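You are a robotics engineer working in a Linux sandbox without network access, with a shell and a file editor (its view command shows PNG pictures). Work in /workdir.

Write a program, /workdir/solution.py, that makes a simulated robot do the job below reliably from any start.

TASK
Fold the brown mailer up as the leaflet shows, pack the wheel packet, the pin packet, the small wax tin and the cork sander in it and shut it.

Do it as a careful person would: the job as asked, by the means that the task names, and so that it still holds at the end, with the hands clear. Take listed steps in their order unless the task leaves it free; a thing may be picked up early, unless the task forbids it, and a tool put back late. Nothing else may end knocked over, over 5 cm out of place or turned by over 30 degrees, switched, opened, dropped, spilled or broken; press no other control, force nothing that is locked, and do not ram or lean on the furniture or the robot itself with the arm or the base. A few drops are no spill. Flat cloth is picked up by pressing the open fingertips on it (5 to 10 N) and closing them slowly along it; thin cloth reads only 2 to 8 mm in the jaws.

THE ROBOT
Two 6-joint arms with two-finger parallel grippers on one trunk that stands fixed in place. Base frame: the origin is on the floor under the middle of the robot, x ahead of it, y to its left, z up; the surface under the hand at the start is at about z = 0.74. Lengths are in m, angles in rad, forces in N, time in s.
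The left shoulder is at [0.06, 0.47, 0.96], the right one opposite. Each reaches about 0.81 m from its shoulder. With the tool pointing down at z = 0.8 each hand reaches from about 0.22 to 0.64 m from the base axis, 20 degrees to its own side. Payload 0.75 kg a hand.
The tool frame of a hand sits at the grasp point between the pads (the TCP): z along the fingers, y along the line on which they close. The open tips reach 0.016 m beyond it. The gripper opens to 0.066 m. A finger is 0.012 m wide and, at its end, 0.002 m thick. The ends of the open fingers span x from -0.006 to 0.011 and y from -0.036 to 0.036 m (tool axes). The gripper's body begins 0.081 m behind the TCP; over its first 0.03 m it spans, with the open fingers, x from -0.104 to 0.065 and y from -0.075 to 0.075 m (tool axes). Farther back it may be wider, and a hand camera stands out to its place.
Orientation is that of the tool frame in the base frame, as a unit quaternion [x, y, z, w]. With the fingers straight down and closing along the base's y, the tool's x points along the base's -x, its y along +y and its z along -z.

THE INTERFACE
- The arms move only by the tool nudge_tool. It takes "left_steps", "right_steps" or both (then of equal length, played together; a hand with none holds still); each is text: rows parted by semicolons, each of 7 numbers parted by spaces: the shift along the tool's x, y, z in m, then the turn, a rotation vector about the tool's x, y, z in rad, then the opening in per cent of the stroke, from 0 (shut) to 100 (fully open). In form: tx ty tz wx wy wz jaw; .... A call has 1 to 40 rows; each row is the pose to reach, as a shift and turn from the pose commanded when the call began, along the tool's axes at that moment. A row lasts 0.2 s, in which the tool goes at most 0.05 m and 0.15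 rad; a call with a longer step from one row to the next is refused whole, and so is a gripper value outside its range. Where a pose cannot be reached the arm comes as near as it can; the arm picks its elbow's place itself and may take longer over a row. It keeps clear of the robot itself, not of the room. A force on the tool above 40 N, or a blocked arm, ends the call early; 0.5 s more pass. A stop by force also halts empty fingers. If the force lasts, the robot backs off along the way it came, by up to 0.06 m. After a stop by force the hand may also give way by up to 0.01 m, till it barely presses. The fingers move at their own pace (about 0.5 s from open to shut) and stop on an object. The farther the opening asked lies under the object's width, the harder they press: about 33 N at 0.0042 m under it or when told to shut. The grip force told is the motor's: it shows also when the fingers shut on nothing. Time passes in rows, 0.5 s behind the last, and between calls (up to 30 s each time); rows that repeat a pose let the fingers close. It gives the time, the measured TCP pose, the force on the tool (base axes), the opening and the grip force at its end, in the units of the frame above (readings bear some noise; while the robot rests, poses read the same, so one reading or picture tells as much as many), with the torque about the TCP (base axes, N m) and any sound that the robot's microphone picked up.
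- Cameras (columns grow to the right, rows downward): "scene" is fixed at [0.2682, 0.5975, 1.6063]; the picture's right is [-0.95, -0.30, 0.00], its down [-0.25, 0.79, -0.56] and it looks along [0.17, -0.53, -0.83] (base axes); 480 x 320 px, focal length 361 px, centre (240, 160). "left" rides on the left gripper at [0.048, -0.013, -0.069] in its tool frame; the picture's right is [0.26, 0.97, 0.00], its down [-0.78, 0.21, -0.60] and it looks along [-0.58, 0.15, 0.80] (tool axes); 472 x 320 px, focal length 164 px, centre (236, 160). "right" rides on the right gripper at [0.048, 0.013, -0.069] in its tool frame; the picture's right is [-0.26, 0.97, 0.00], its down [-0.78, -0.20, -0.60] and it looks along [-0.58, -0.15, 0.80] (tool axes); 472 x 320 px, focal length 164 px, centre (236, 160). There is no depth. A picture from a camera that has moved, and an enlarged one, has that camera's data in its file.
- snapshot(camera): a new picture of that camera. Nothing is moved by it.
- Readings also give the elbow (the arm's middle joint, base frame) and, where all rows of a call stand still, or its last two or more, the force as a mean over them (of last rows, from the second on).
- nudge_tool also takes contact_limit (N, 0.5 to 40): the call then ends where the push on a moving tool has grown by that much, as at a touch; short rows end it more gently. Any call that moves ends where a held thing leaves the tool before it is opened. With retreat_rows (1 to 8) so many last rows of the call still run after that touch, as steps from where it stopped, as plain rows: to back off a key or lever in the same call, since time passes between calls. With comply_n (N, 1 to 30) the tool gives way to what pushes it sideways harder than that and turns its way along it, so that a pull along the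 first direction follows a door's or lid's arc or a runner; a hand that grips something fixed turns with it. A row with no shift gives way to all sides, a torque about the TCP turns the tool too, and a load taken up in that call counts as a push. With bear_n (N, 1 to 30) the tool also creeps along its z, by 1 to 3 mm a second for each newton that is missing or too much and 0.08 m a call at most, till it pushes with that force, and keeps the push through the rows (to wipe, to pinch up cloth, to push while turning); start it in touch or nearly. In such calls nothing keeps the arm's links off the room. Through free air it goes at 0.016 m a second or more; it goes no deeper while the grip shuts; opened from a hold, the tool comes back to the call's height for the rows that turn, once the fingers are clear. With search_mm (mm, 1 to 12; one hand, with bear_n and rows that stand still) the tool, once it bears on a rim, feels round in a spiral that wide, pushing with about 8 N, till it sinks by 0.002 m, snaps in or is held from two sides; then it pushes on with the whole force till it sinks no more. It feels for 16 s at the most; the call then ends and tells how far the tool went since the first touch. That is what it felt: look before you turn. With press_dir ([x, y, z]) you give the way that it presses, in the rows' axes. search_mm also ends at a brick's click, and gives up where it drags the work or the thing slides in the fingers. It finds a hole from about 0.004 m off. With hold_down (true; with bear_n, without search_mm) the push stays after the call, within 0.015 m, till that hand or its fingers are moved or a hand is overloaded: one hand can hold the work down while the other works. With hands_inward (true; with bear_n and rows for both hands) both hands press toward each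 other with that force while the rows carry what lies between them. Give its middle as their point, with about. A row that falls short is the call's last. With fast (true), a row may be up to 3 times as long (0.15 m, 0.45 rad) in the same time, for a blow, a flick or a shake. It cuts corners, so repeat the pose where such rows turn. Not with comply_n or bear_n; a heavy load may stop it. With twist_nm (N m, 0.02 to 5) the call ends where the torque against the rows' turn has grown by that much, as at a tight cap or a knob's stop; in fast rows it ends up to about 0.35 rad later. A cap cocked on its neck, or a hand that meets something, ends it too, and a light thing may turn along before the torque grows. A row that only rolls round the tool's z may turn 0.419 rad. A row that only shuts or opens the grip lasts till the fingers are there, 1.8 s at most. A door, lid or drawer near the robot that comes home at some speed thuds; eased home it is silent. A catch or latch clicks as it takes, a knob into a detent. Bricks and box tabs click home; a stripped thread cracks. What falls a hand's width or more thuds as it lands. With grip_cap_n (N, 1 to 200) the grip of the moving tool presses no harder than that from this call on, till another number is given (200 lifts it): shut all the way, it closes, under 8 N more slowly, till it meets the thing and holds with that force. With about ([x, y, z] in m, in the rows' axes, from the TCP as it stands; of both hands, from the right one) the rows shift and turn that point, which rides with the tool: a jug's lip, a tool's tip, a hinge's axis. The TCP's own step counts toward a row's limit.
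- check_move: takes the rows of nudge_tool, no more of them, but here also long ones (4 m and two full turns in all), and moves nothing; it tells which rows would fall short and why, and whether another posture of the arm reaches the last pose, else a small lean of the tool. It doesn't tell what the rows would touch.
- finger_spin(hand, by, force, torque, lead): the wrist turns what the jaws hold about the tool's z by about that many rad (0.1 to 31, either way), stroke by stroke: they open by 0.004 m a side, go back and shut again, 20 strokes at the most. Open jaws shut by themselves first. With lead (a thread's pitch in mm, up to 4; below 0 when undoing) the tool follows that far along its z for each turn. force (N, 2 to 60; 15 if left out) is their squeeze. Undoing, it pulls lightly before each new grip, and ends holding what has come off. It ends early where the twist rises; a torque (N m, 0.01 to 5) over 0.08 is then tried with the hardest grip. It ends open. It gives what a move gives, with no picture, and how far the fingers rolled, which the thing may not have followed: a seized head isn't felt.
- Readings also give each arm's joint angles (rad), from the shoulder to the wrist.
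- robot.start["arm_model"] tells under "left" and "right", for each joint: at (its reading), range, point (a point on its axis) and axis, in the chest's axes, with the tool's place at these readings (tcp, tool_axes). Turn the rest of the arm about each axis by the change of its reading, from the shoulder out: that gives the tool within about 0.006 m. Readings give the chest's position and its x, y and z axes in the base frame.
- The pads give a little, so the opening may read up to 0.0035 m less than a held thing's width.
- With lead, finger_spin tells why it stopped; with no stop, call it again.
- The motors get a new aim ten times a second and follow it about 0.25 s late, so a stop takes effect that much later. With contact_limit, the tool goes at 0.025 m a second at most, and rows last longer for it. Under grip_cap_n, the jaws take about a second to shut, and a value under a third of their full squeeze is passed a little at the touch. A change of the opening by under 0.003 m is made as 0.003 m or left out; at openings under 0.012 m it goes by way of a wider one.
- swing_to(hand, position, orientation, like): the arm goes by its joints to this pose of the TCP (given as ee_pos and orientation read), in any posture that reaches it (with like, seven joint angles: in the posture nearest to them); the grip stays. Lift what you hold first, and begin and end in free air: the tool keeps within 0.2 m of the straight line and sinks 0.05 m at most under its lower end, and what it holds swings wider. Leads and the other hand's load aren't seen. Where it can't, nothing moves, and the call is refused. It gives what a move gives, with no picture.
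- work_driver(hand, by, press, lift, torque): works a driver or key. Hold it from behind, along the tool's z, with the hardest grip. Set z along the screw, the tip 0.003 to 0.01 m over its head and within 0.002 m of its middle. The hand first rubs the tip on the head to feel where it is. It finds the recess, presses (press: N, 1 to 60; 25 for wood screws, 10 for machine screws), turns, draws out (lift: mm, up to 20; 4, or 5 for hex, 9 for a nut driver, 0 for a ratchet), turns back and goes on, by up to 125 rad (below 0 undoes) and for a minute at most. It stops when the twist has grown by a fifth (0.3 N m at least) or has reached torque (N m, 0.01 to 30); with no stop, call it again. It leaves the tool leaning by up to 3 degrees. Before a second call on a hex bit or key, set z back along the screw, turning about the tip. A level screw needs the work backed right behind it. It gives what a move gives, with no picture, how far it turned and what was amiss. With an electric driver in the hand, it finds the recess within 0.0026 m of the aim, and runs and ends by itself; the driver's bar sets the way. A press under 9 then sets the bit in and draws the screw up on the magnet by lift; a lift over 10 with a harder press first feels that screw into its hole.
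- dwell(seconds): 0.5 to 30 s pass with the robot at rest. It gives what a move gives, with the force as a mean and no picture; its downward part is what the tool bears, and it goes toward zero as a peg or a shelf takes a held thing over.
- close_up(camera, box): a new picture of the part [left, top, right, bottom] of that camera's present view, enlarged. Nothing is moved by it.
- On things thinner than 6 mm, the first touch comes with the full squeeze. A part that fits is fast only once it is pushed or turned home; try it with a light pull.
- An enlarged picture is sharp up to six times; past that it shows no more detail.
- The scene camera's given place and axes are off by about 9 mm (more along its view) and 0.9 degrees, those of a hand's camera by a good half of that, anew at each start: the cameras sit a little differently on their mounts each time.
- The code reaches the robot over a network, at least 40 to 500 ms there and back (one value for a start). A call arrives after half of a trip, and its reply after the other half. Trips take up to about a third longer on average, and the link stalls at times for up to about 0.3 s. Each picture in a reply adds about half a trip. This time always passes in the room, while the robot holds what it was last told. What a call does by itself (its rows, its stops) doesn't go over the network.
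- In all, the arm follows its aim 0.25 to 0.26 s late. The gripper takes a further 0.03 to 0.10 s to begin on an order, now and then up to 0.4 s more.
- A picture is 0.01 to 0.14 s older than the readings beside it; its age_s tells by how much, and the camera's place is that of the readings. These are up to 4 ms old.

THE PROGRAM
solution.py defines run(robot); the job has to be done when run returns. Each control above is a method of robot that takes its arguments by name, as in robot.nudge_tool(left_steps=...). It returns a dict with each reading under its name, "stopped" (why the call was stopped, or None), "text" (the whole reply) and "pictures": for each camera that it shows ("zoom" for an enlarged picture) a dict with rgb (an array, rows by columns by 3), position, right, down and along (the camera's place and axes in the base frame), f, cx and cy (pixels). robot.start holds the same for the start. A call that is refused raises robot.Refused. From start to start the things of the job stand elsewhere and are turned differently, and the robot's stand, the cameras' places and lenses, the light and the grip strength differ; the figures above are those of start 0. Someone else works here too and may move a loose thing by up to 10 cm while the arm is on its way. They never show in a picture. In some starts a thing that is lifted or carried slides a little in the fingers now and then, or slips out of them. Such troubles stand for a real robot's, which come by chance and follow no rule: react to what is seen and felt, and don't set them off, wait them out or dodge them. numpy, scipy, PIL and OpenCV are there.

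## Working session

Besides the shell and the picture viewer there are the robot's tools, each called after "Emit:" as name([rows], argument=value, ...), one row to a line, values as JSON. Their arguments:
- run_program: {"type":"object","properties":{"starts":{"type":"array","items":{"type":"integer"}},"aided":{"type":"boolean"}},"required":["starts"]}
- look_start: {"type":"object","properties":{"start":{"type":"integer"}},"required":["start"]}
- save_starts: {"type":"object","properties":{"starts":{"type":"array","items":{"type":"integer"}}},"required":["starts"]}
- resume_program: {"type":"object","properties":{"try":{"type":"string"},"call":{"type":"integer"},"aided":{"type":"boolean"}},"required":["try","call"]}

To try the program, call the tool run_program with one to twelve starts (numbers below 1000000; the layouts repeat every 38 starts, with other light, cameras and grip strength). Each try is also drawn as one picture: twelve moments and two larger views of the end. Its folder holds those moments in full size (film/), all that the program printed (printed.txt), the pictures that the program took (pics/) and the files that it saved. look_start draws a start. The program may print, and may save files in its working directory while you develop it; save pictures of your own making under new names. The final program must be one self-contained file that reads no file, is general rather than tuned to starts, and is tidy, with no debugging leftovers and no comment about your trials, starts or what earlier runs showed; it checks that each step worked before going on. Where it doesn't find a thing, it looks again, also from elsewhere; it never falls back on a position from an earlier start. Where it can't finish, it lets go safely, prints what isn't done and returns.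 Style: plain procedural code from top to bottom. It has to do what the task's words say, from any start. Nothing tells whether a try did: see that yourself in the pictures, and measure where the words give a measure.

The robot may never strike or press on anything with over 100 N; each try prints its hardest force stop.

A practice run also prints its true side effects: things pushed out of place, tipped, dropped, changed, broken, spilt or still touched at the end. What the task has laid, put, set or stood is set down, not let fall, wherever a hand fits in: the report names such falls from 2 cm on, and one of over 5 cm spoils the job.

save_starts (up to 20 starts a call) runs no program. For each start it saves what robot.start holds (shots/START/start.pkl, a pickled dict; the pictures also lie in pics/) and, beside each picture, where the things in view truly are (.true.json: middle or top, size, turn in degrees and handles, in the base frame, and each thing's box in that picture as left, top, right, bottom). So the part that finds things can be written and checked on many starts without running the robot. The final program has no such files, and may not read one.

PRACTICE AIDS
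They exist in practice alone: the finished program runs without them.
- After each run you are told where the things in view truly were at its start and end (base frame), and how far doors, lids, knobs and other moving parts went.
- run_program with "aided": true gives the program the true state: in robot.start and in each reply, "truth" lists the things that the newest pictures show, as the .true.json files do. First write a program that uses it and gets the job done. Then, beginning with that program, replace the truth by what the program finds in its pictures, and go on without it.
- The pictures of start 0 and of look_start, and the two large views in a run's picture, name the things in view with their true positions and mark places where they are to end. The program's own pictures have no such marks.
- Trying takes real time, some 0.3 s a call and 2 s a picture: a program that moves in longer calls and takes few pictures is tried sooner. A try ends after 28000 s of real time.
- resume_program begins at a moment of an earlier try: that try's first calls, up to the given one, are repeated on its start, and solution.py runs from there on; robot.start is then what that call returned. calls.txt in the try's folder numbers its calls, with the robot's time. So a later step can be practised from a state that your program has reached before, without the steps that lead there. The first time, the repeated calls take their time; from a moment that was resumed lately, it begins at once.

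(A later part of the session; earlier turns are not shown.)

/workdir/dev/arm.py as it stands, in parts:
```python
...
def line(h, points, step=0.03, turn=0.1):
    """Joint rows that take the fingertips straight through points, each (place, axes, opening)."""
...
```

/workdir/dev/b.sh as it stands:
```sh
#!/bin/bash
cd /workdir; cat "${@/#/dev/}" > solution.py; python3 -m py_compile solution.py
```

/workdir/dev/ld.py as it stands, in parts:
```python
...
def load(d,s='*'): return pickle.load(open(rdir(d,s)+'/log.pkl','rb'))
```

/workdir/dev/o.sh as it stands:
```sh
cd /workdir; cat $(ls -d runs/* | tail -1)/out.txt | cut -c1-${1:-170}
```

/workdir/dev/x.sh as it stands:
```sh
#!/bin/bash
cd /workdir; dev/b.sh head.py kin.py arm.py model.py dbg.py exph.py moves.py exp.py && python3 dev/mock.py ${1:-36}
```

```bash
cd /workdir/dev; cat head.py kin.py arm.py model.py
```

```text
import numpy as np
import cv2
from scipy.ndimage import map_coordinates
from scipy.spatial.transform import Rotation as Rot


def unit(v):
    v = np.asarray(v, float)
    return v / np.linalg.norm(v)


def rotv(v):
    return cv2.Rodrigues(np.asarray(v, float).reshape(3, 1))[0]


def turn_of(R):
    return Rot.from_matrix(R).as_rotvec()


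def frame(z, y):
    """Tool axes with the fingers along z, closing as nearly as may be along y."""
    z = unit(z)
    y = unit(np.asarray(y, float) - z * np.dot(y, z))
    return np.column_stack([np.cross(y, z), y, z])


SIDE = {'left': 1, 'right': -1}
UPPER, FORE, HAND, BEND = 0.3059, 0.2999, 0.1999, 0.1962


def shoulder(h):
    return np.array([0.06, 0.47 * SIDE[h], 0.96])


def joints(h, p, R, flip=False):
    """Joint angles (six) for a TCP pose, or None when the wrist is out of reach."""
    w = p - HAND * R[:, 2] - shoulder(h)
    d = np.linalg.norm(w)
    if not 0.1 < d < UPPER + FORE - 0.001:
        return None
    az = np.arctan2(w[1], w[0])
    line = np.arctan2(np.hypot(w[0], w[1]), w[2])
    upper = line - np.arccos((UPPER ** 2 + d * d - FORE ** 2) / (2 * UPPER * d))
    fore = line + np.arccos((FORE ** 2 + d * d - UPPER ** 2) / (2 * FORE * d))
    M = (rotv([0, 0, az]) @ rotv([0, fore, 0])).T @ R
    s = -1 if flip else 1
    roll = np.arctan2(s * M[1, 2], s * M[0, 2])
    pitch = s * np.arccos(np.clip(M[2, 2], -1, 1))
    spin = np.arctan2(s * M[2, 1], -s * M[2, 0])
    k = -SIDE[h]
    return np.array([k * az, upper - BEND, fore - upper + BEND, k * roll, pitch, k * spin])


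def pose_of(h, q):
    k = -SIDE[h]
    A = rotv([0, 0, k * q[0]])
    F = A @ rotv([0, q[1] + q[2], 0])
    R = F @ rotv([0, 0, k * q[3]]) @ rotv([0, q[4], 0]) @ rotv([0, 0, k * q[5]])
    return shoulder(h) + UPPER * (A @ rotv([0, q[1] + BEND, 0]))[:, 2] + FORE * F[:, 2] + HAND * R[:, 2], R


def jacobian(h, q):
    """Rows: TCP shift and turn (base axes) for a turn of each joint."""
    p, R = pose_of(h, q)
    J = np.zeros((6, 6))
    for j in range(6):
        p1, R1 = pose_of(h, q + 1e-6 * np.eye(6)[j])
        M = R1 @ R.T
        J[:, j] = np.r_[p1 - p, M[2, 1], M[0, 2], M[1, 0]] / 1e-6
    return J


def weight(q):
    """Gravity's moment on the shoulder, in kg m."""
    return 0.741 * np.sin(q[1] + BEND) + 0.453 * np.sin(q[1] + q[2]) + 0.09 * np.sin(q[1] + q[2] + q[4] * np.cos(q[3]))


TIP = np.array([0.0025, 0, 0.016])
UP = np.array([0, 0, 1.0])
STIFF = np.array([250.0, 265, 227, 30, 100, 30])
S = {}


class Trouble(Exception):
    pass


def note_readings(r):
    for h in SIDE:
        if h + '_ee_pos' in r:
            a = S[h]
            a['p'] = np.array(r[h + '_ee_pos'])
            a['R'] = Rot.from_quat(r[h + '_orientation']).as_matrix()
            a['q'] = np.delete(r[h + '_joint angles'], 2)
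            a['q'][:3] += np.linalg.lstsq(jacobian(h, a['q'])[:3, :3], a['p'] - pose_of(h, a['q'])[0], rcond=0.05)[0]
            a['f'] = np.array(r.get(h + '_mean force', r[h + '_ft_force']))
            a['gap'] = r[h + '_finger_gap']
    return r


def call(name, **args):
    return note_readings(getattr(S['robot'], name)(**args))


def tip_pose(h, q):
    """Where the fingertips truly are at these joint readings."""
    p, R = pose_of(h, q + S[h]['off'])
    return p + R @ TIP + S[h]['bias'], R


def tip(h):
    return tip_pose(h, S[h]['q'])[0]


def aim(h):
    return tip_pose(h, S[h]['want'])


def reading_for(h, P, R):
    q = joints(h, P - R @ TIP - S[h]['bias'], R)
    return None if q is None else q - S[h]['off']


def lag(h, q, way):
    """How far the command must lead each joint as it moves this way (-1 to 1) against its friction."""
    g = weight(q)
    friction = np.array([0.003, 0.003 + 0.019 * g, 0.007, 0.003, 0.005, 0.003])
    trim = S[h]['trim']
    return way * friction + np.array([0, 0.0 - 0.026 * g, -0.004, 0, 0, 0]) + np.where(way > 0, trim[0], trim[1]) * np.abs(way)


def begin(robot):
    S['robot'] = robot
    for h in SIDE:
        S[h] = dict(off=np.zeros(6), mount=np.zeros(6), way=np.zeros(6), trim=np.zeros((2, 6)), push=np.zeros(3), bias=np.zeros(3))
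    note_readings(robot.start)
    call('dwell', seconds=0.5)
    for h in SIDE:
        a = S[h]
        a['cmd'] = a['p'], a['R']
        call('swing_to', hand=h, position=a['p'].tolist(), orientation=Rot.from_matrix(a['R']).as_quat().tolist())
        a['want'] = a['q'].copy()
        a['jaw'] = min(100.0, round(a['gap'] / 0.066 * 100 + 0.4))


def line(h, points, step=0.03, turn=0.1):
    """Joint rows that take the fingertips straight through points, each (place, axes, opening)."""
    p, R = aim(h)
    rows = []
    for p1, R1, jaw in points:
        w = turn_of(R.T @ R1)
        n = max(1, int(np.ceil(max(np.linalg.norm(p1 - p) / step, np.linalg.norm(w) / turn) - 1e-6)))
        for k in range(1, n + 1):
            q = reading_for(h, p + (p1 - p) * k / n, R @ rotv(w * k / n))
            if q is None:
                raise Trouble('the %s arm cannot reach %s' % (h, np.round(p1, 3)))
            rows.append((q, jaw))
        p, R = p1, R1
    return rows


def sweep(h, q1, jaw, q0=None):
    """Joint rows that turn all joints evenly to q1."""
    q0 = S[h]['want'] if q0 is None else q0
    n = int(max(np.abs(q1 - q0).max() / 0.1, np.abs((q1 - q0)[[1, 2, 4]].sum()) / 0.1,
                np.linalg.norm(pose_of(h, q1)[0] - pose_of(h, q0)[0]) / 0.035)) + 1
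    return [(q0 + (q1 - q0) * k / n, jaw) for k in range(1, n + 1)]


def play(rows, push=None, learn=False, **options):
    """Play joint rows of one or both arms; push is the force that a hand is to exert from now on."""
    n = max(len(v) for v in rows.values())
    poses = {}
    for h, v in rows.items():
        a = S[h]
        a['push'] = np.asarray((push or {}).get(h, np.zeros(3)), float)
        last, poses[h] = a['q'], []
        for q, jaw in v + [v[-1]] * (n - len(v)):
            a['way'] = np.clip(a['way'] + (q - last) / 0.0015, -1, 1)
            lead = lag(h, q, a['way'])
            if a['push'].any():
                lead = lead + jacobian(h, q)[:3].T @ a['push'] / STIFF
            poses[h].append(pose_of(h, q + lead) + (jaw,))
            last = q
    steps = {h: [] for h in rows}
    for k in range(n):
        before = {h: steps[h][-1] if k else S[h]['cmd'] for h in rows}
        w = {h: turn_of(before[h][1].T @ poses[h][k][1]) for h in rows}
        m = int(max(max(np.linalg.norm(poses[h][k][0] - before[h][0]) / 0.048, np.linalg.norm(w[h]) / 0.145) for h in rows)) + 1
        for h in rows:
            p, R = before[h][:2]
            steps[h] += [(p + (poses[h][k][0] - p) * i / m, R @ rotv(w[h] * i / m), poses[h][k][2]) for i in range(1, m + 1)]
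    start = {h: S[h]['q'] for h in rows}
    k = 0
    while k < len(steps[h]):
        end = min(k + 40, len(steps[h]))
        for h in rows:
            while any(np.linalg.norm(turn_of(S[h]['cmd'][1].T @ R)) > 2.8 for _, R, _ in steps[h][k:end]):
                end -= 1
        text = {}
        for h in rows:
            p0, R0 = S[h]['cmd']
            text[h + '_steps'] = ';'.join(' '.join('%.6f' % x for x in [*(R0.T @ (p - p0)), *turn_of(R0.T @ R), jaw])
                                          for p, R, jaw in steps[h][k:end])
            S[h]['cmd'], S[h]['jaw'] = steps[h][end - 1][:2], steps[h][end - 1][2]
        r = call('nudge_tool', **text, **options)
        if r['stopped'] or 'out of reach' in r['text']:
            for h in rows:
                a = S[h]
                a['cmd'], a['want'], a['way'] = (a['p'], a['R']), a['q'].copy(), np.zeros(6)
            print('move cut short:', r['stopped'] or r['text'][r['text'].index('out of reach'):].split('\n')[0])
            return False
        k = end
    for h, v in rows.items():
        a = S[h]
        a['want'] = v[-1][0]
        if learn:
            moved = (np.abs(a['way']) > 0.99) & ((a['q'] - start[h]) * a['way'] > 0.004)
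            miss = np.clip(a['want'] - a['q'], -0.01, 0.01) * moved
            a['trim'] += 0.6 * np.array([miss * (a['way'] > 0), miss * (a['way'] < 0)])
    return True


def go(h, P, R=None, jaw=None, step=0.03, turn=0.1, push=None, **options):
    point = np.asarray(P, float), aim(h)[1] if R is None else R, S[h]['jaw'] if jaw is None else jaw
    return play({h: line(h, [point], step, turn)}, push=None if push is None else {h: push}, **options)


def swing(h, P, R, jaw=None):
    q = reading_for(h, np.asarray(P, float), R)
    if q is None:
        raise Trouble('the %s arm cannot reach %s' % (h, np.round(P, 3)))
    return play({h: sweep(h, q, S[h]['jaw'] if jaw is None else jaw)}, learn=True)


def grip(h, jaw, force=200):
    """Move only the fingers; gives the gap at which they come to rest."""
    S[h]['jaw'] = jaw
    for _ in range(4):
        gap = S[h]['gap']
        call('nudge_tool', **{h + '_steps': '0 0 0 0 0 0 %.1f' % jaw}, grip_cap_n=force)
        if abs(S[h]['gap'] - gap) < 0.001 or abs(S[h]['gap'] - 0.00066 * jaw) < 0.001:
            break
    return S[h]['gap']


# The blank, in mm: u to the right, v toward the lid. Each panel: parent, a point on its crease, crease direction, outline.
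CARD = 3.0
TABLE = 0.74


def mirrored(half):
    return half + [(-u, v) for u, v in half[::-1]]


PANELS = {
    'base': (None, None, None, mirrored([(93.3, -56.5), (93.3, 56.5)])),
    'front': ('base', (0, -56.5), (-1, 0), mirrored([(4.2, -104.6), (8.8, -108.6), (11, -114.8), (89.9, -114.8), (89.9, -56.5)])),
    'back': ('base', (0, 56.5), (1, 0), mirrored([(89.9, 56.5), (89.9, 114.4)])),
    'lid': ('back', (0, 114.4), (1, 0), mirrored([(82.2, 114.4), (82.2, 224.6)])),
    'flap': ('lid', (0, 224.3), (1, 0), mirrored([(77.3, 224.6), (77.2, 254.2), (75.5, 262.9), (70.7, 270.4), (62.7, 275.2), (55, 276.7)])),
}
EAR = [(89.9, 59.6), (137.8, 59.7), (141.8, 63.7), (141.8, 96.7), (117.6, 110.6), (89.9, 112.5)]
for tag, sign in (('R', 1), ('L', -1)):
    for name, parent, crease, outline in (
            ('outer', 'base', 93.3, [(93.3, -56.9), (99, -57.8), (151.3, -57.8), (151.3, 57.8), (99, 57.8), (93.3, 56.9)]),
            ('top', 'outer' + tag, 151.3, [(151.3, -53.7), (158, -53.5), (158, 53.5), (151.3, 53.7)]),
            ('inner', 'top' + tag, 158, [(158, -53.5), (213.5, -50.6), (213.5, 50.6), (158, 53.5)]),
            ('earF', 'front', 89.9, [(u, -v) for u, v in EAR[::-1]]),
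            ('earB', 'back', 89.9, EAR),
            ('wing', 'lid', 81.9, [(82.2, 117.5), (91.2, 119), (98.8, 123), (106.5, 129.3), (114.6, 138.8), (123.3, 150.9),
                                   (130.4, 163.7), (130.4, 200.8), (82.2, 217.6)])):
        PANELS[name + tag] = (parent, (sign * crease, 0), (0, -sign), [(sign * u, v) for u, v in outline[::sign]])
SLOTS = [[(a * 84.2, b * 17.8), (a * 84.2, b * 41.4), (a * 88.9, b * 41.4), (a * 88.9, b * 17.8)][::a * b] for a in (1, -1) for b in (1, -1)]


def fold(angles):
    """Each panel's rotation and offset in the mailer's frame, for crease angles in degrees."""
    out = {}
    for name, (parent, at, axis, _) in PANELS.items():
        if parent is None:
            out[name] = np.eye(3), np.zeros(3)
            continue
        R0, t0 = out[parent]
        c, s = np.cos(np.radians(angles.get(name, 0))), np.sin(np.radians(angles.get(name, 0)))
        x, y = axis
        R = np.array([[c + x * x * (1 - c), 0, y * s], [0, c + y * y * (1 - c), -x * s], [-y * s, x * s, c]])
        p = np.array([at[0], at[1], CARD / 2])
        out[name] = R0 @ R, t0 + R0 @ (p - R @ p)
    return out
```

```bash
cd /workdir/dev; cat dbg.py exph.py moves.py exp.py mock.py
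```

```text
# ---- development helpers ----
import pickle
np.set_printoptions(precision=4, suppress=True, linewidth=160)
LOG=[]; TR={}; SEEN=[]
OUT=open('out.txt','w')
def print(*a):
    OUT.write(' '.join(str(x) for x in a)+'\n'); OUT.flush()
SHORT={'front wall':'front','back wall':'back','lid':'lid','tuck flap':'flap'}
for _s,_t in(('left','L'),('right','R')):
    SHORT.update({_s+' outer wall':'outer'+_t,_s+' wall top':'top'+_t,_s+' inner wall':'inner'+_t,_s+' front ear':'earF'+_t,_s+' back ear':'earB'+_t,_s+' lid wing':'wing'+_t})
def _truth(r):
    if 'truth' in r:
        SEEN.clear()
        for t in r['truth']:
            n=t['name'].replace('brown mailer ',''); n=SHORT.get(n,n); TR[n]=t; SEEN.append(n)
def call(name, **args):
    r=note_readings(getattr(S['robot'], name)(**args)); _truth(r); S['t']=r.get('t',S.get('t',0))
    r['state']={h:{k:np.copy(S[h][k]) for k in('off','mount','way','q','want') if k in S[h]} for h in SIDE}
    LOG.append((name,args,r))
    for l in r['text'].split('\n'):
        if 'sound' in l or 'click' in l or 'heard' in l: print('   SOUND',l)
    return r
def save(): pickle.dump(LOG,open('log.pkl','wb'))
def tangles(names=None):
    return ' '.join('%s=%.0f'%(n,TR[n]['now']) for n in sorted(SEEN) if 'now' in TR[n] and (abs(TR[n]['now'])>.7 if names is None else n in names))
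def tframe():
    m=TR['brown mailer']; return np.array([m['centre'][0],m['centre'][1],.74]),rotv([0,0,np.radians(m['yaw'])])
def rep(tag,h='left'):
    m=TR.get('brown mailer'); B=S['B']
    print('#%d'%len(LOG),tag,h[0],np.round(B.T@(tip(h)-S['c'])*1000,1),'F',np.round(B.T@S[h]['f']),'g%.1f'%(S[h]['gap']*1000),*(['| box',np.round(B.T@(np.array(m['centre'])-S['c'])*1000),m['yaw'],m['tilt'],tangles()] if m else []))


def W(u,v,z): return S['c']+S['B']@np.array([u,v,z])/1000
def D(u,v,z): return S['B']@np.array([u,v,z],float)
def tl(d,t):
    t=np.radians(t); return unit(D(d[0],d[1],0))*np.sin(t)-np.array([0,0,np.cos(t)])
def best(h,p,z,y):
    c=[]
    for s in (1,-1):
        R=frame(z,s*np.asarray(y)); q=reading_for(h,p,R)
        if q is not None: c.append((abs(q[5]),s,R))
    return min(c)[2]
def radial(h,P,t,spin=0):
    d=P-shoulder(h); d[2]=0; d=unit(d); t=np.radians(t)
    return frame(d*np.sin(t)-np.array([0,0,np.cos(t)]),np.cross([0,0,1],d))@rotv([0,0,spin])
def project(pic, P):
    d = np.asarray(P) - pic['position']
    z = d @ pic['along']
    return np.stack([pic['cx'] + pic['f'] * (d @ pic['right']) / z, pic['cy'] + pic['f'] * (d @ pic['down']) / z], -1)
def snap(c): return call('snapshot', camera=c)['pictures'][c]
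def zoom(c, box): return call('close_up', camera=c, box=[float(b) for b in box])['pictures']['zoom']
def scenezoom(P, half=45):
    c = np.clip(project(S['scene'], P), [half, half / 1.5], [480 - half, 320 - half / 1.5])
    return zoom('scene', [c[0] - half, c[1] - half / 1.5, c[0] + half, c[1] + half / 1.5])
def setup(robot):
    _truth(robot.start); begin(robot)
    S['scene']=robot.start['pictures']['scene'] if 'scene' in robot.start['pictures'] else snap('scene')
    S['c'],S['B']=tframe()
    S['left']['off']=np.radians([2.2,1.5,-1.6,-7.1,1.9,1.0]); S['right']['off']=np.radians([-.5,-.9,1.6,1.8,-1.6,.6])
    S['left']['bias'][2]=.0022; S['right']['bias'][2]=-.0019
def locate(): S['c'],S['B']=tframe()


def land(h, P, above=0.006, force=6):
    """Lower the fingertips onto whatever lies at P until they press lightly."""
    go(h, P + UP * (above + 0.012), step=0.015, learn=True)
    go(h, P + UP * above, step=0.006, learn=True)
    free = S[h]['f'][2]
    for z in np.arange(above - 0.0015, -0.012, -0.0015):
        go(h, P + UP * z)
        if S[h]['f'][2] - free > force:
            return
    raise Trouble('the %s hand felt nothing where the mailer should lie' % h)


def pinch_roll(edge, inward, length, roll=52, h='left', lump=None):
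    """Raise a flat panel: one finger presses just behind its crease, the other takes its edge, and the hand rolls."""
    d = D(*inward, 0)
    axis = np.cross(UP, d)
    P = W(*edge, 1.3) + d * (0.033 - min(0.004, (0.063 - length / 1000) / 2))
    R = best(h, P, tl(inward, 2), d)
    if lump is not None and R[:, 0] @ D(*lump, 0) > 0: R = R @ rotv([0, 0, np.pi])
    swing(h, P + UP * 0.08, R, 100)
    land(h, P); rep('landed')
    go(h, aim(h)[0] - UP * 0.001)
    grip(h, 60, 6); rep('pinched')
    P = tip(h)
    pivot = P + d * (S[h]['gap'] / 2 + 0.001)
    turns = [rotv(axis * a) for a in np.radians(np.linspace(0, roll, 24)[1:])]
    play({h: line(h, [(pivot + M @ (P - pivot), M @ R, 60) for M in turns])}, push={h: -8 * UP}); rep('rolled')
    grip(h, 100)
    go(h, aim(h)[0] + UP * 0.06 + d * 0.01); rep('off')


def wall_pose(crease, inward, r, lean, angle, back=0, gap=0, sign=1):
    """The hand on a panel at this angle, its tips r mm from the crease, turned back about the outer tip."""
    d = D(*inward, 0)
    a, lean, back = np.radians([angle, lean, back])
    radial, normal = -d * np.cos(a) + UP * np.sin(a), d * np.sin(a) + UP * np.cos(a)
    z = -np.cos(lean) * radial - np.sin(lean) * np.cross(UP, d)
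    y, z = np.cos(back) * normal - np.sin(back) * z, np.cos(back) * z + np.sin(back) * normal
    P = W(*crease, 1.5) + radial * r / 1000
    if gap:
        P = P - normal * 0.0015 + y * gap / 2000
    return P, frame(z, sign * y), min(100, gap / 0.66)


def fold_over(crease, inward, r, lean=0, first=42, last=140, h='left', sign=None):
    """Take a raised panel by its faces and fold it flat over its crease, so that it springs back upright."""
    if sign is None:
        sign = min((1, -1), key=lambda s: max(abs(reading_for(h, *wall_pose(crease, inward, r, lean, a, sign=s)[:2])[5]) for a in (first, 90, last)))
    P, R, _ = wall_pose(crease, inward, r, lean, first, sign=sign)
    swing(h, P - R[:, 2] * 0.04 + UP * 0.05, R, 95)
    go(h, P - R[:, 2] * 0.035, step=0.01, learn=True)
    go(h, P, step=0.006); rep('at edge')
    grip(h, 0, 25); rep('gripped')
    if not 0.001 < S[h]['gap'] < 0.008: raise Trouble('missed')
    play({h: line(h, [wall_pose(crease, inward, r, lean, a, sign=sign) for a in np.linspace(first, last, 24)[1:]])}); rep('over')
    for a, back, gap in ((5, 13, 13), (10, 31, 18), (16, 50, 26), (22, 65, 32), (29, 77, 34), (36, 88, 34), (180 - last, 98, 34), (186 - last, 104, 34)):
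        go(h, *wall_pose(crease, inward, r, lean, last + a, back, gap, sign), turn=0.06, step=0.004); rep('press')
    R = aim(h)[1]
    play({h: line(h, [(wall_pose(crease, inward, r, lean, a, 0, 0.01)[0] + R[:, 1] * sign * 0.017, R, 52) for a in (170, 150, 130, 110, 95)], step=0.006)}); rep('let up')
    go(h, aim(h)[0] + UP * 0.06); rep('off')


def drag(P1, h='left'):
    P = W(0, 0, 3)
    R = best(h, P, -UP, D(1, 0, 0))
    swing(h, P + UP * 0.08, R, 100)
    land(h, P, force=4); rep('on')
    go(h, tip(h) + np.r_[P1 - P[:2], 0], step=0.008, push=-4 * UP); rep('dragged')
    go(h, aim(h)[0] + UP * 0.06)
def run(robot):
    setup(robot)
    try:
        swing('right',np.array([.35,-.35,.9]),radial('right',np.array([.35,-.35,.9]),0))
        drag(np.array([.39,.22])); locate(); print(S['c'],TR['brown mailer']['yaw'])
        for _ in range(3):
            pinch_roll((-30,-114.8),(0,1),58.3); locate()
            if TR['front']['now']>14: break
        fold_over((-30,-56.5),(0,1),34); locate(); scenezoom(W(0,0,30),80)
        for _ in range(3):
            pinch_roll((-102,111.7),(0,-1),55.2); locate()
            if TR['back']['now']>14: break
        scenezoom(W(0,0,30),80)
        fold_over((-108,56.5),(0,-1),38,lean=-45,first=46,last=135); locate(); scenezoom(W(0,0,30),80)
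    finally:
        save()
"""ideal robot for dry runs: python3 dev/mock.py START [run call]"""
import sys,os,pickle,json,runpy,glob,numpy as np
from scipy.spatial.transform import Rotation as Rot
sys.path.insert(0,'/workdir/dev')
K={}; exec(open('/workdir/dev/head.py').read()+open('/workdir/dev/kin.py').read(),K)
class Refused(Exception): pass
class Robot:
    Refused=Refused
    def __init__(s,st):
        s.start=pickle.load(open(f'/workdir/shots/{st}/start.pkl','rb'))
        th={}
        for c in ['scene','left','right']:
            for t in json.load(open(f'/workdir/shots/{st}/pics/000_{c}.true.json'))['things']: th[t['name']]=t
        for n in 'left outer wall,left inner wall,left wall top,right outer wall,right inner wall,right wall top,front wall,back wall,lid,tuck flap,left lid wing,right lid wing,left front ear,left back ear,right front ear,right back ear'.split(','):
            th['brown mailer '+n]={'name':'brown mailer '+n,'now':20.,'centre':[0,0,0],'pivot':[0,0,0]}
        s.start['truth']=s.truth=list(th.values())
        s.a={h:[np.array(s.start[h+'_ee_pos']),Rot.from_quat(s.start[h+'_orientation']).as_matrix(),100] for h in('left','right')}
        s.t=0; s.n=0
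    def rep(s,**k):
        s.n+=1
        r={'stopped':None,'text':'','t':s.t,'pictures':{},'truth':s.truth}
        for h,(p,R,j) in s.a.items():
            q=K['joints'](h,p,R); q=np.zeros(6) if q is None else q
            r.update({h+'_ee_pos':list(p),h+'_orientation':list(Rot.from_matrix(R).as_quat()),h+'_ft_force':[0,0,20*((K['pose_of'](h,q+s.G['S'][h]['off'])[0]+.016*R[:,2])[2]<.739+.008*(h=='right'))],h+'_wrist_torque':[0,0,0],h+'_finger_gap':max(j*.00066,.002),h+'_finger_force':0,h+'_joint angles':list(np.insert(q,2,0))})
        r.update(k); return r
    def nudge_tool(s,left_steps=None,right_steps=None,**o):
        stop=None
        for h,st in(('left',left_steps),('right',right_steps)):
            if not st: continue
            rows=np.array([[float(x) for x in r.split()] for r in st.split(';')]); assert len(rows)<=40
            p0,R0,_=s.a[h]; p,R=p0,R0; q0=K['joints'](h,p,R); bad=set()
            for r in rows:
                p1=p0+R0@r[:3]; R1=R0@Rot.from_rotvec(r[3:6]).as_matrix()
                assert np.linalg.norm(p1-p)<.0501 and Rot.from_matrix(R.T@R1).magnitude()<.1501 and 0<=r[6]<=100
                p,R=p1,R1; q=K['joints'](h,p,R)
                if q is None: bad.add('reach')
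                else:
                    if q[4]<.15: bad.add('singular')
                    if q[4]>2.15 or abs(q[3])>3 or abs(q[5])>3 or q[1]>1.2 or q[2]>3.05 or q[1]<-1.8: bad.add('limit')
                    if q0 is not None and abs(q-q0).max()>.4: bad.add('jump')
                q0=q; TP,TR=K['pose_of'](h,q+s.G['S'][h]['off']) if q is not None else (p,R)
                for c in [(x,y,z) for x,y,z in [(-.11,.02,-.125),(-.11,-.02,-.125),(-.1,.02,-.097),(-.1,-.02,-.097),(.065,0,-.08),(.02,.075,-.074),(.02,-.075,-.074),(-.018,.075,-.074),(-.018,-.075,-.074),(0,.04,-.2),(0,-.04,-.2),(.04,0,-.2),(-.04,0,-.2)]]:
                    w=TP+TR@c
                    if w[2]<.744: bad.add('table')
                    if w[2]<.845 and w[0]<.185: bad.add('platform')
                if 'contact_limit' in o and (p+.016*R[:,2])[2]<.741: stop='touch'; break
            if bad: print('call',s.n+1,h,bad,np.round(p,3),q if q is None else np.round(q,2))
            s.a[h]=[p,R,rows[-1,6]]; s.t+=.2*len(rows)+.8
        return s.rep(stopped=stop)
    def swing_to(s,hand,position,orientation,**o):
        s.a[hand][:2]=np.array(position),Rot.from_quat(orientation).as_matrix(); return s.rep()
    def dwell(s,seconds): s.t+=seconds; return s.rep()
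    def snapshot(s,camera): return s.rep(pictures={camera:s.start['pictures'][camera]})
    def close_up(s,camera,box): return s.rep(pictures={'zoom':s.start['pictures'][camera]})
if __name__=='__main__':
    os.makedirs('/tmp/mock',exist_ok=True); os.chdir('/tmp/mock')
    for st in sys.argv[1:]:
        r=Robot(int(st)); r.G={}; exec(compile(open('/workdir/solution.py').read(),'/workdir/solution.py','exec'),r.G); r.G['run'](r); print('ok',st,r.n,'calls',round(r.t),'s')
```

```bash
cd /workdir; dev/x.sh 36 | tail -3
```

```text
call 33 left {'platform'} [0.232 0.17  0.767] [ 1.45  0.55  2.16 -1.07  0.89  1.  ]
call 34 left {'platform'} [0.319 0.142 0.787] [ 0.6   0.88  1.4   0.67  1.55 -1.05]
ok 36 77 calls 128 s
```

Emit:
run_program(starts=[36], aided=true)

```text
start 36: the program crashed; ended at 106 s after 63 calls; force stops 0; side effects: none; picture: runs/024_start36/film.png
truly, at the start (base frame, m): brown mailer middle [0.33, 0.13, 0.741], turned -84.0 degrees; wheel packet middle [0.423, -0.206, 0.765], turned -6.0 degrees; brown mailer inside top [0.334, 0.13, 0.743], turned -84.0 degrees; pin packet middle [0.421, -0.278, 0.765], turned 7.0 degrees; small wax tin middle [0.329, -0.206, 0.765], turned -90.0 degrees; cork sander middle [0.329, -0.278, 0.765], turned -12.0 degrees; goods board middle [0.375, -0.24, 0.748], turned -90.0 degrees; brown mailer right outer wall middle [0.343, 0.008, 0.741], turned to -0.0 degrees (shut 90.0, open 0.0); brown mailer right back ear middle [0.426, 0.024, 0.741], turned to 0.0 degrees (shut 90.0, open 0.0); brown mailer back wall middle [0.416, 0.139, 0.741], turned to -0.0 degrees (shut 90.0, open 0.0); brown mailer right wall top middle [0.346, -0.024, 0.741], turned to 0.0 degrees (shut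 90.0, open 0.0); brown mailer right front ear middle [0.258, 0.007, 0.741], turned to -0.0 degrees (shut 90.0, open 0.0); brown mailer front wall middle [0.246, 0.121, 0.741], turned to 0.0 degrees (shut 90.0, open 0.0); brown mailer right inner wall middle [0.35, -0.056, 0.741], turned to 0.0 degrees (shut 90.0, open 0.0); brown mailer right lid wing middle [0.51, 0.045, 0.741], turned to 0.0 degrees (shut 90.0, open 0.0); brown mailer lid middle [0.499, 0.147, 0.741], turned to -0.0 degrees (shut 90.0, open 0.0)
truly, at the end (base frame, m): brown mailer middle [0.403, 0.174, 0.742], turned -87.0 degrees; wheel packet middle [0.423, -0.206, 0.765], turned -6.0 degrees; brown mailer inside top [0.407, 0.174, 0.743], turned -87.0 degrees; pin packet middle [0.421, -0.278, 0.765], turned 7.0 degrees; small wax tin middle [0.329, -0.206, 0.765], turned -90.0 degrees; cork sander middle [0.329, -0.278, 0.765], turned -12.0 degrees; brown mailer front wall middle [0.317, 0.169, 0.742], turned to 0.7 degrees (shut 90.0, open 0.0); brown mailer left front ear middle [0.312, 0.284, 0.742], turned to 0.4 degrees (shut 90.0, open 0.0); brown mailer right front ear middle [0.325, 0.055, 0.742], turned to 0.2 degrees (shut 90.0, open 0.0); brown mailer left outer wall middle [0.396, 0.296, 0.742], turned to 0.3 degrees (shut 90.0, open 0.0); brown mailer left wall top middle [0.394, 0.329, 0.742], turned to 0.2 degrees (shut 90.0, open 0.0); goods board middle [0.375, -0.24, 0.748], turned -90.0 degrees; brown mailer right outer wall middle [0.409, 0.052, 0.742], turned to 0.0 degrees (shut 90.0, open 0.0); brown mailer left inner wall middle [0.392, 0.36, 0.742], turned to 0.2 degrees (shut 90.0, open 0.0); brown mailer back wall middle [0.488, 0.179, 0.742], turned to 0.0 degrees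 (shut 90.0, open 0.0); brown mailer right wall top middle [0.411, 0.019, 0.742], turned to 0.0 degrees (shut 90.0, open 0.0)
truly, parts that move: brown mailer right outer wall turns from 90 (shut) to 0 (open) degrees: -0 at the start, -0.2 to 0.4 on the way, 0 at the end; brown mailer right back ear turns from 90 (shut) to 0 (open) degrees: 0 at the start, 0 to 0 on the way, 0 at the end; brown mailer back wall turns from 90 (shut) to 0 (open) degrees: -0 at the start, -0.3 to 1 on the way, 0 at the end; brown mailer right wall top turns from 90 (shut) to 0 (open) degrees: 0 at the start, 0 to 0.2 on the way, 0 at the end; brown mailer right front ear turns from 90 (shut) to 0 (open) degrees: -0 at the start, -0 to 0.4 on the way, 0.2 at the end; brown mailer front wall turns from 90 (shut) to 0 (open) degrees: 0 at the start, 0 to 1.3 on the way, 0.7 at the end; brown mailer right inner wall turns from 90 (shut) to 0 (open) degrees: 0 at the start, 0 to 0 on the way, 0 at the end; brown mailer right lid wing turns from 90 (shut) to 0 (open) degrees: 0 at the start, 0 to 0 on the way, 0 at the end
Traceback (most recent call last):
  File "solution.py", line 433, in run
    fold_over((-30,-56.5),(0,1),34); locate(); scenezoom(W(0,0,30),80)
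    ~~~~~~~~~^^^^^^^^^^^^^^^^^^^^^^
  File "solution.py", line 409, in fold_over
    if not 0.001 < S[h]['gap'] < 0.008: raise Trouble('missed')
                                        ^^^^^^^^^^^^^^^^^^^^^^^
<run_path>.Trouble: missed
```

```bash
cd /workdir; dev/o.sh
```

```text
#12 on l [ 0.2 -0.1  2.7] F [-5. -4.  6.] g65.8 | box [0. 1. 1.] -84.0 0 
#13 dragged l [-82.8  67.7   2.3] F [ 4.  3. -0.] g65.9 | box [-42.  41.   1.] -87.0 0 
[0.366 0.176 0.74 ] -87.0
#22 landed l [-28.9 -83.7   1.4] F [-0. -1. 12.] g65.8 | box [1. 1. 1.] -86.0 0 
#25 pinched l [-28.7 -82.9   1.4] F [-1. -0. 14.] g64.1 | box [1. 1. 1.] -86.0 0 
#26 rolled l [-35.  -70.9  19.8] F [-3. -5.  2.] g41.2 | box [-0. -6.  2.] -86.0 0 
#29 off l [-28.  -59.7  86.6] F [-0. -1. -4.] g65.9 | box [ 7. 12. 62.] -86.0 2 front=1
#38 landed l [-28.5 -83.3   1.4] F [-0.  1. 13.] g65.9 | box [-3. 10.  2.] -86.0 0 
#40 pinched l [-28.5 -83.7   1.3] F [-0. -2. 18.] g65.0 | box [-3.  9.  2.] -86.0 0 
#41 rolled l [-34.4 -72.   19.4] F [-4. -6.  2.] g39.6 | box [-5. -1.  2.] -86.0 0 
#44 off l [-29.4 -60.5  87.2] F [-1. -1. -4.] g65.7 | box [ 0. 17. 62.] -86.0 1 
#52 landed l [-28.4 -83.7   1.3] F [ 1. -1. 11.] g65.2 | box [-6.  4.  2.] -88.0 0 back=1 front=1
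#55 pinched l [-28.1 -84.1   1. ] F [ 2. -1. 16.] g62.6 | box [-6.  2.  1.] -87.0 0 front=1
#56 rolled l [-33.7 -74.   18. ] F [-3. -7.  5.] g39.9 | box [-7. -4.  2.] -87.0 0 front=1
#59 off l [-27.2 -60.8  87.2] F [-1. -2. -4.] g65.9 | box [-2.  8.  2.] -87.0 0 
move cut short: out of reach, approached as far as the arm can: row 1 (row 1: the arm would meet the robot's body; short by 0.005 m and 0.0 rad)
move cut short: out of reach, approached as far as the arm can: row 1 (row 1: the arm would meet the robot's body; short by 0.005 m and 0.017 rad)
#62 at edge l [ -28.9 -111.6   94.7] F [-1. -0.  2.] g62.9 | box [0. 0. 2.] -87.0 0 
#63 gripped l [ -28.6 -111.    94.3] F [0. 0. 2.] g0.0 | box [0. 0. 2.] -87.0 0 
```

View /workdir/runs/024_start36/film.png

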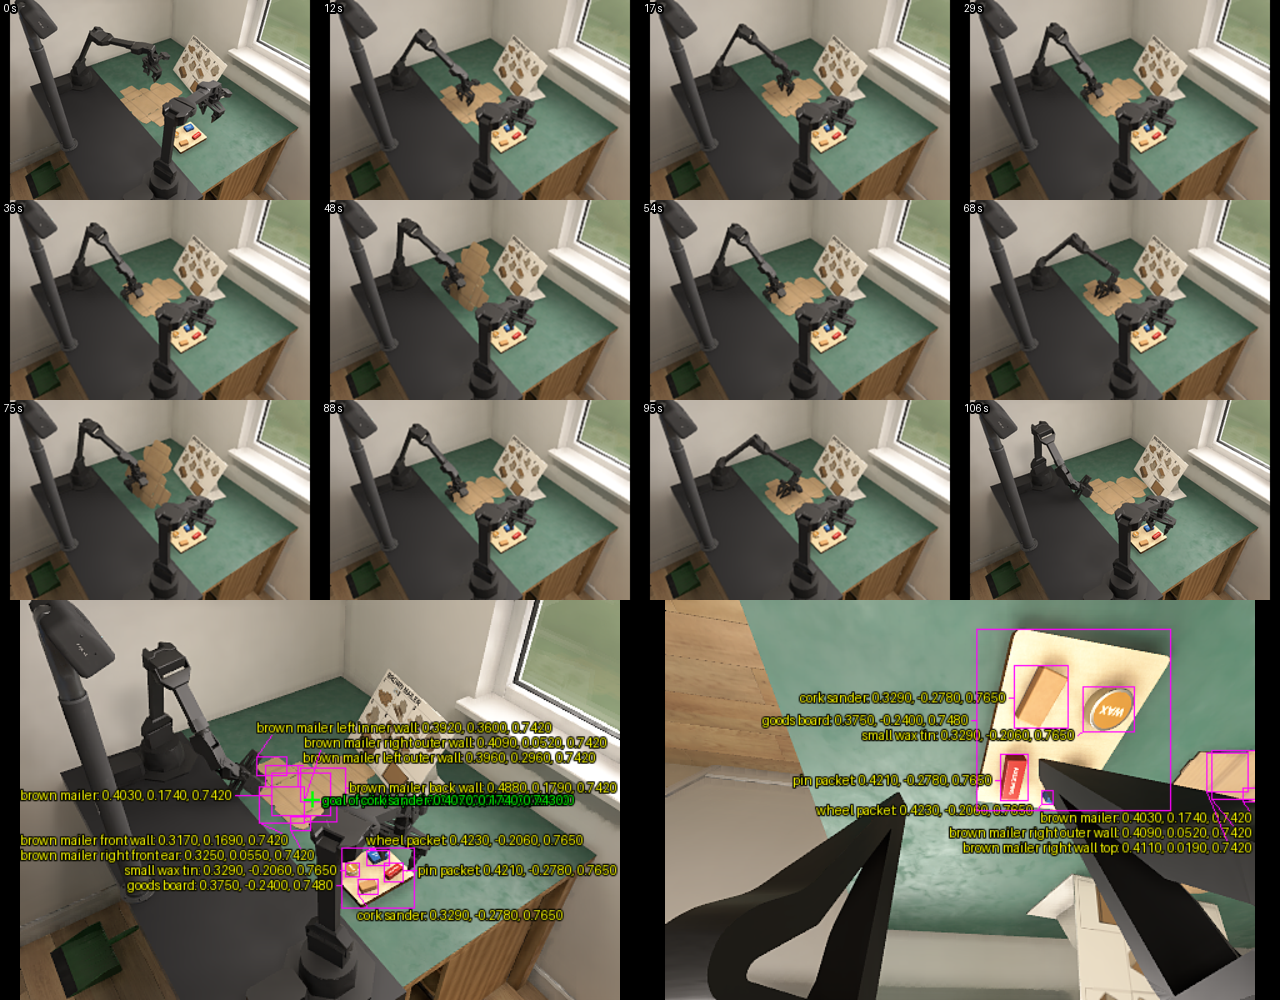

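```bash
cd /workdir
cat > dev/top.py <<'E'
import pickle,sys,json,numpy as np,cv2
ims=[]
for s in map(int,sys.argv[1:]):
    st=pickle.load(open(f'/workdir/shots/{s}/start.pkl','rb')); 
    X,Y=np.meshgrid(np.arange(1.0,.1,-.005),np.arange(.9,-.5,-.005),indexing='ij')
    P=np.stack([X,Y,np.full_like(X,.74)],-1)
    p=st['pictures']['scene']; d=P-p['position']; z=d@p['along']
    u=p['cx']+p['f']*(d@p['right'])/z; v=p['cy']+p['f']*(d@p['down'])/z
    im=cv2.remap(np.array(p['rgb']),u.astype('f4'),v.astype('f4'),1)
    def px(x,y): return int((.9-y)/.005),int((1-x)/.005)
    cv2.rectangle(im,px(.6,.66),px(.305,.18),(255,0,0),1); cv2.line(im,px(.175,.9),px(.175,-.5),(255,255,0),1)
    cv2.putText(im,str(s),(2,14),0,.5,(255,255,255),1); ims.append(im)
while len(ims)%5: ims.append(ims[0]*0)
cv2.imwrite('/tmp/v.png',np.vstack([np.hstack(ims[i:i+5]) for i in range(0,len(ims),5)])[...,::-1])
E
python3 dev/top.py $(seq 0 37)
```

```text
(no output)
```

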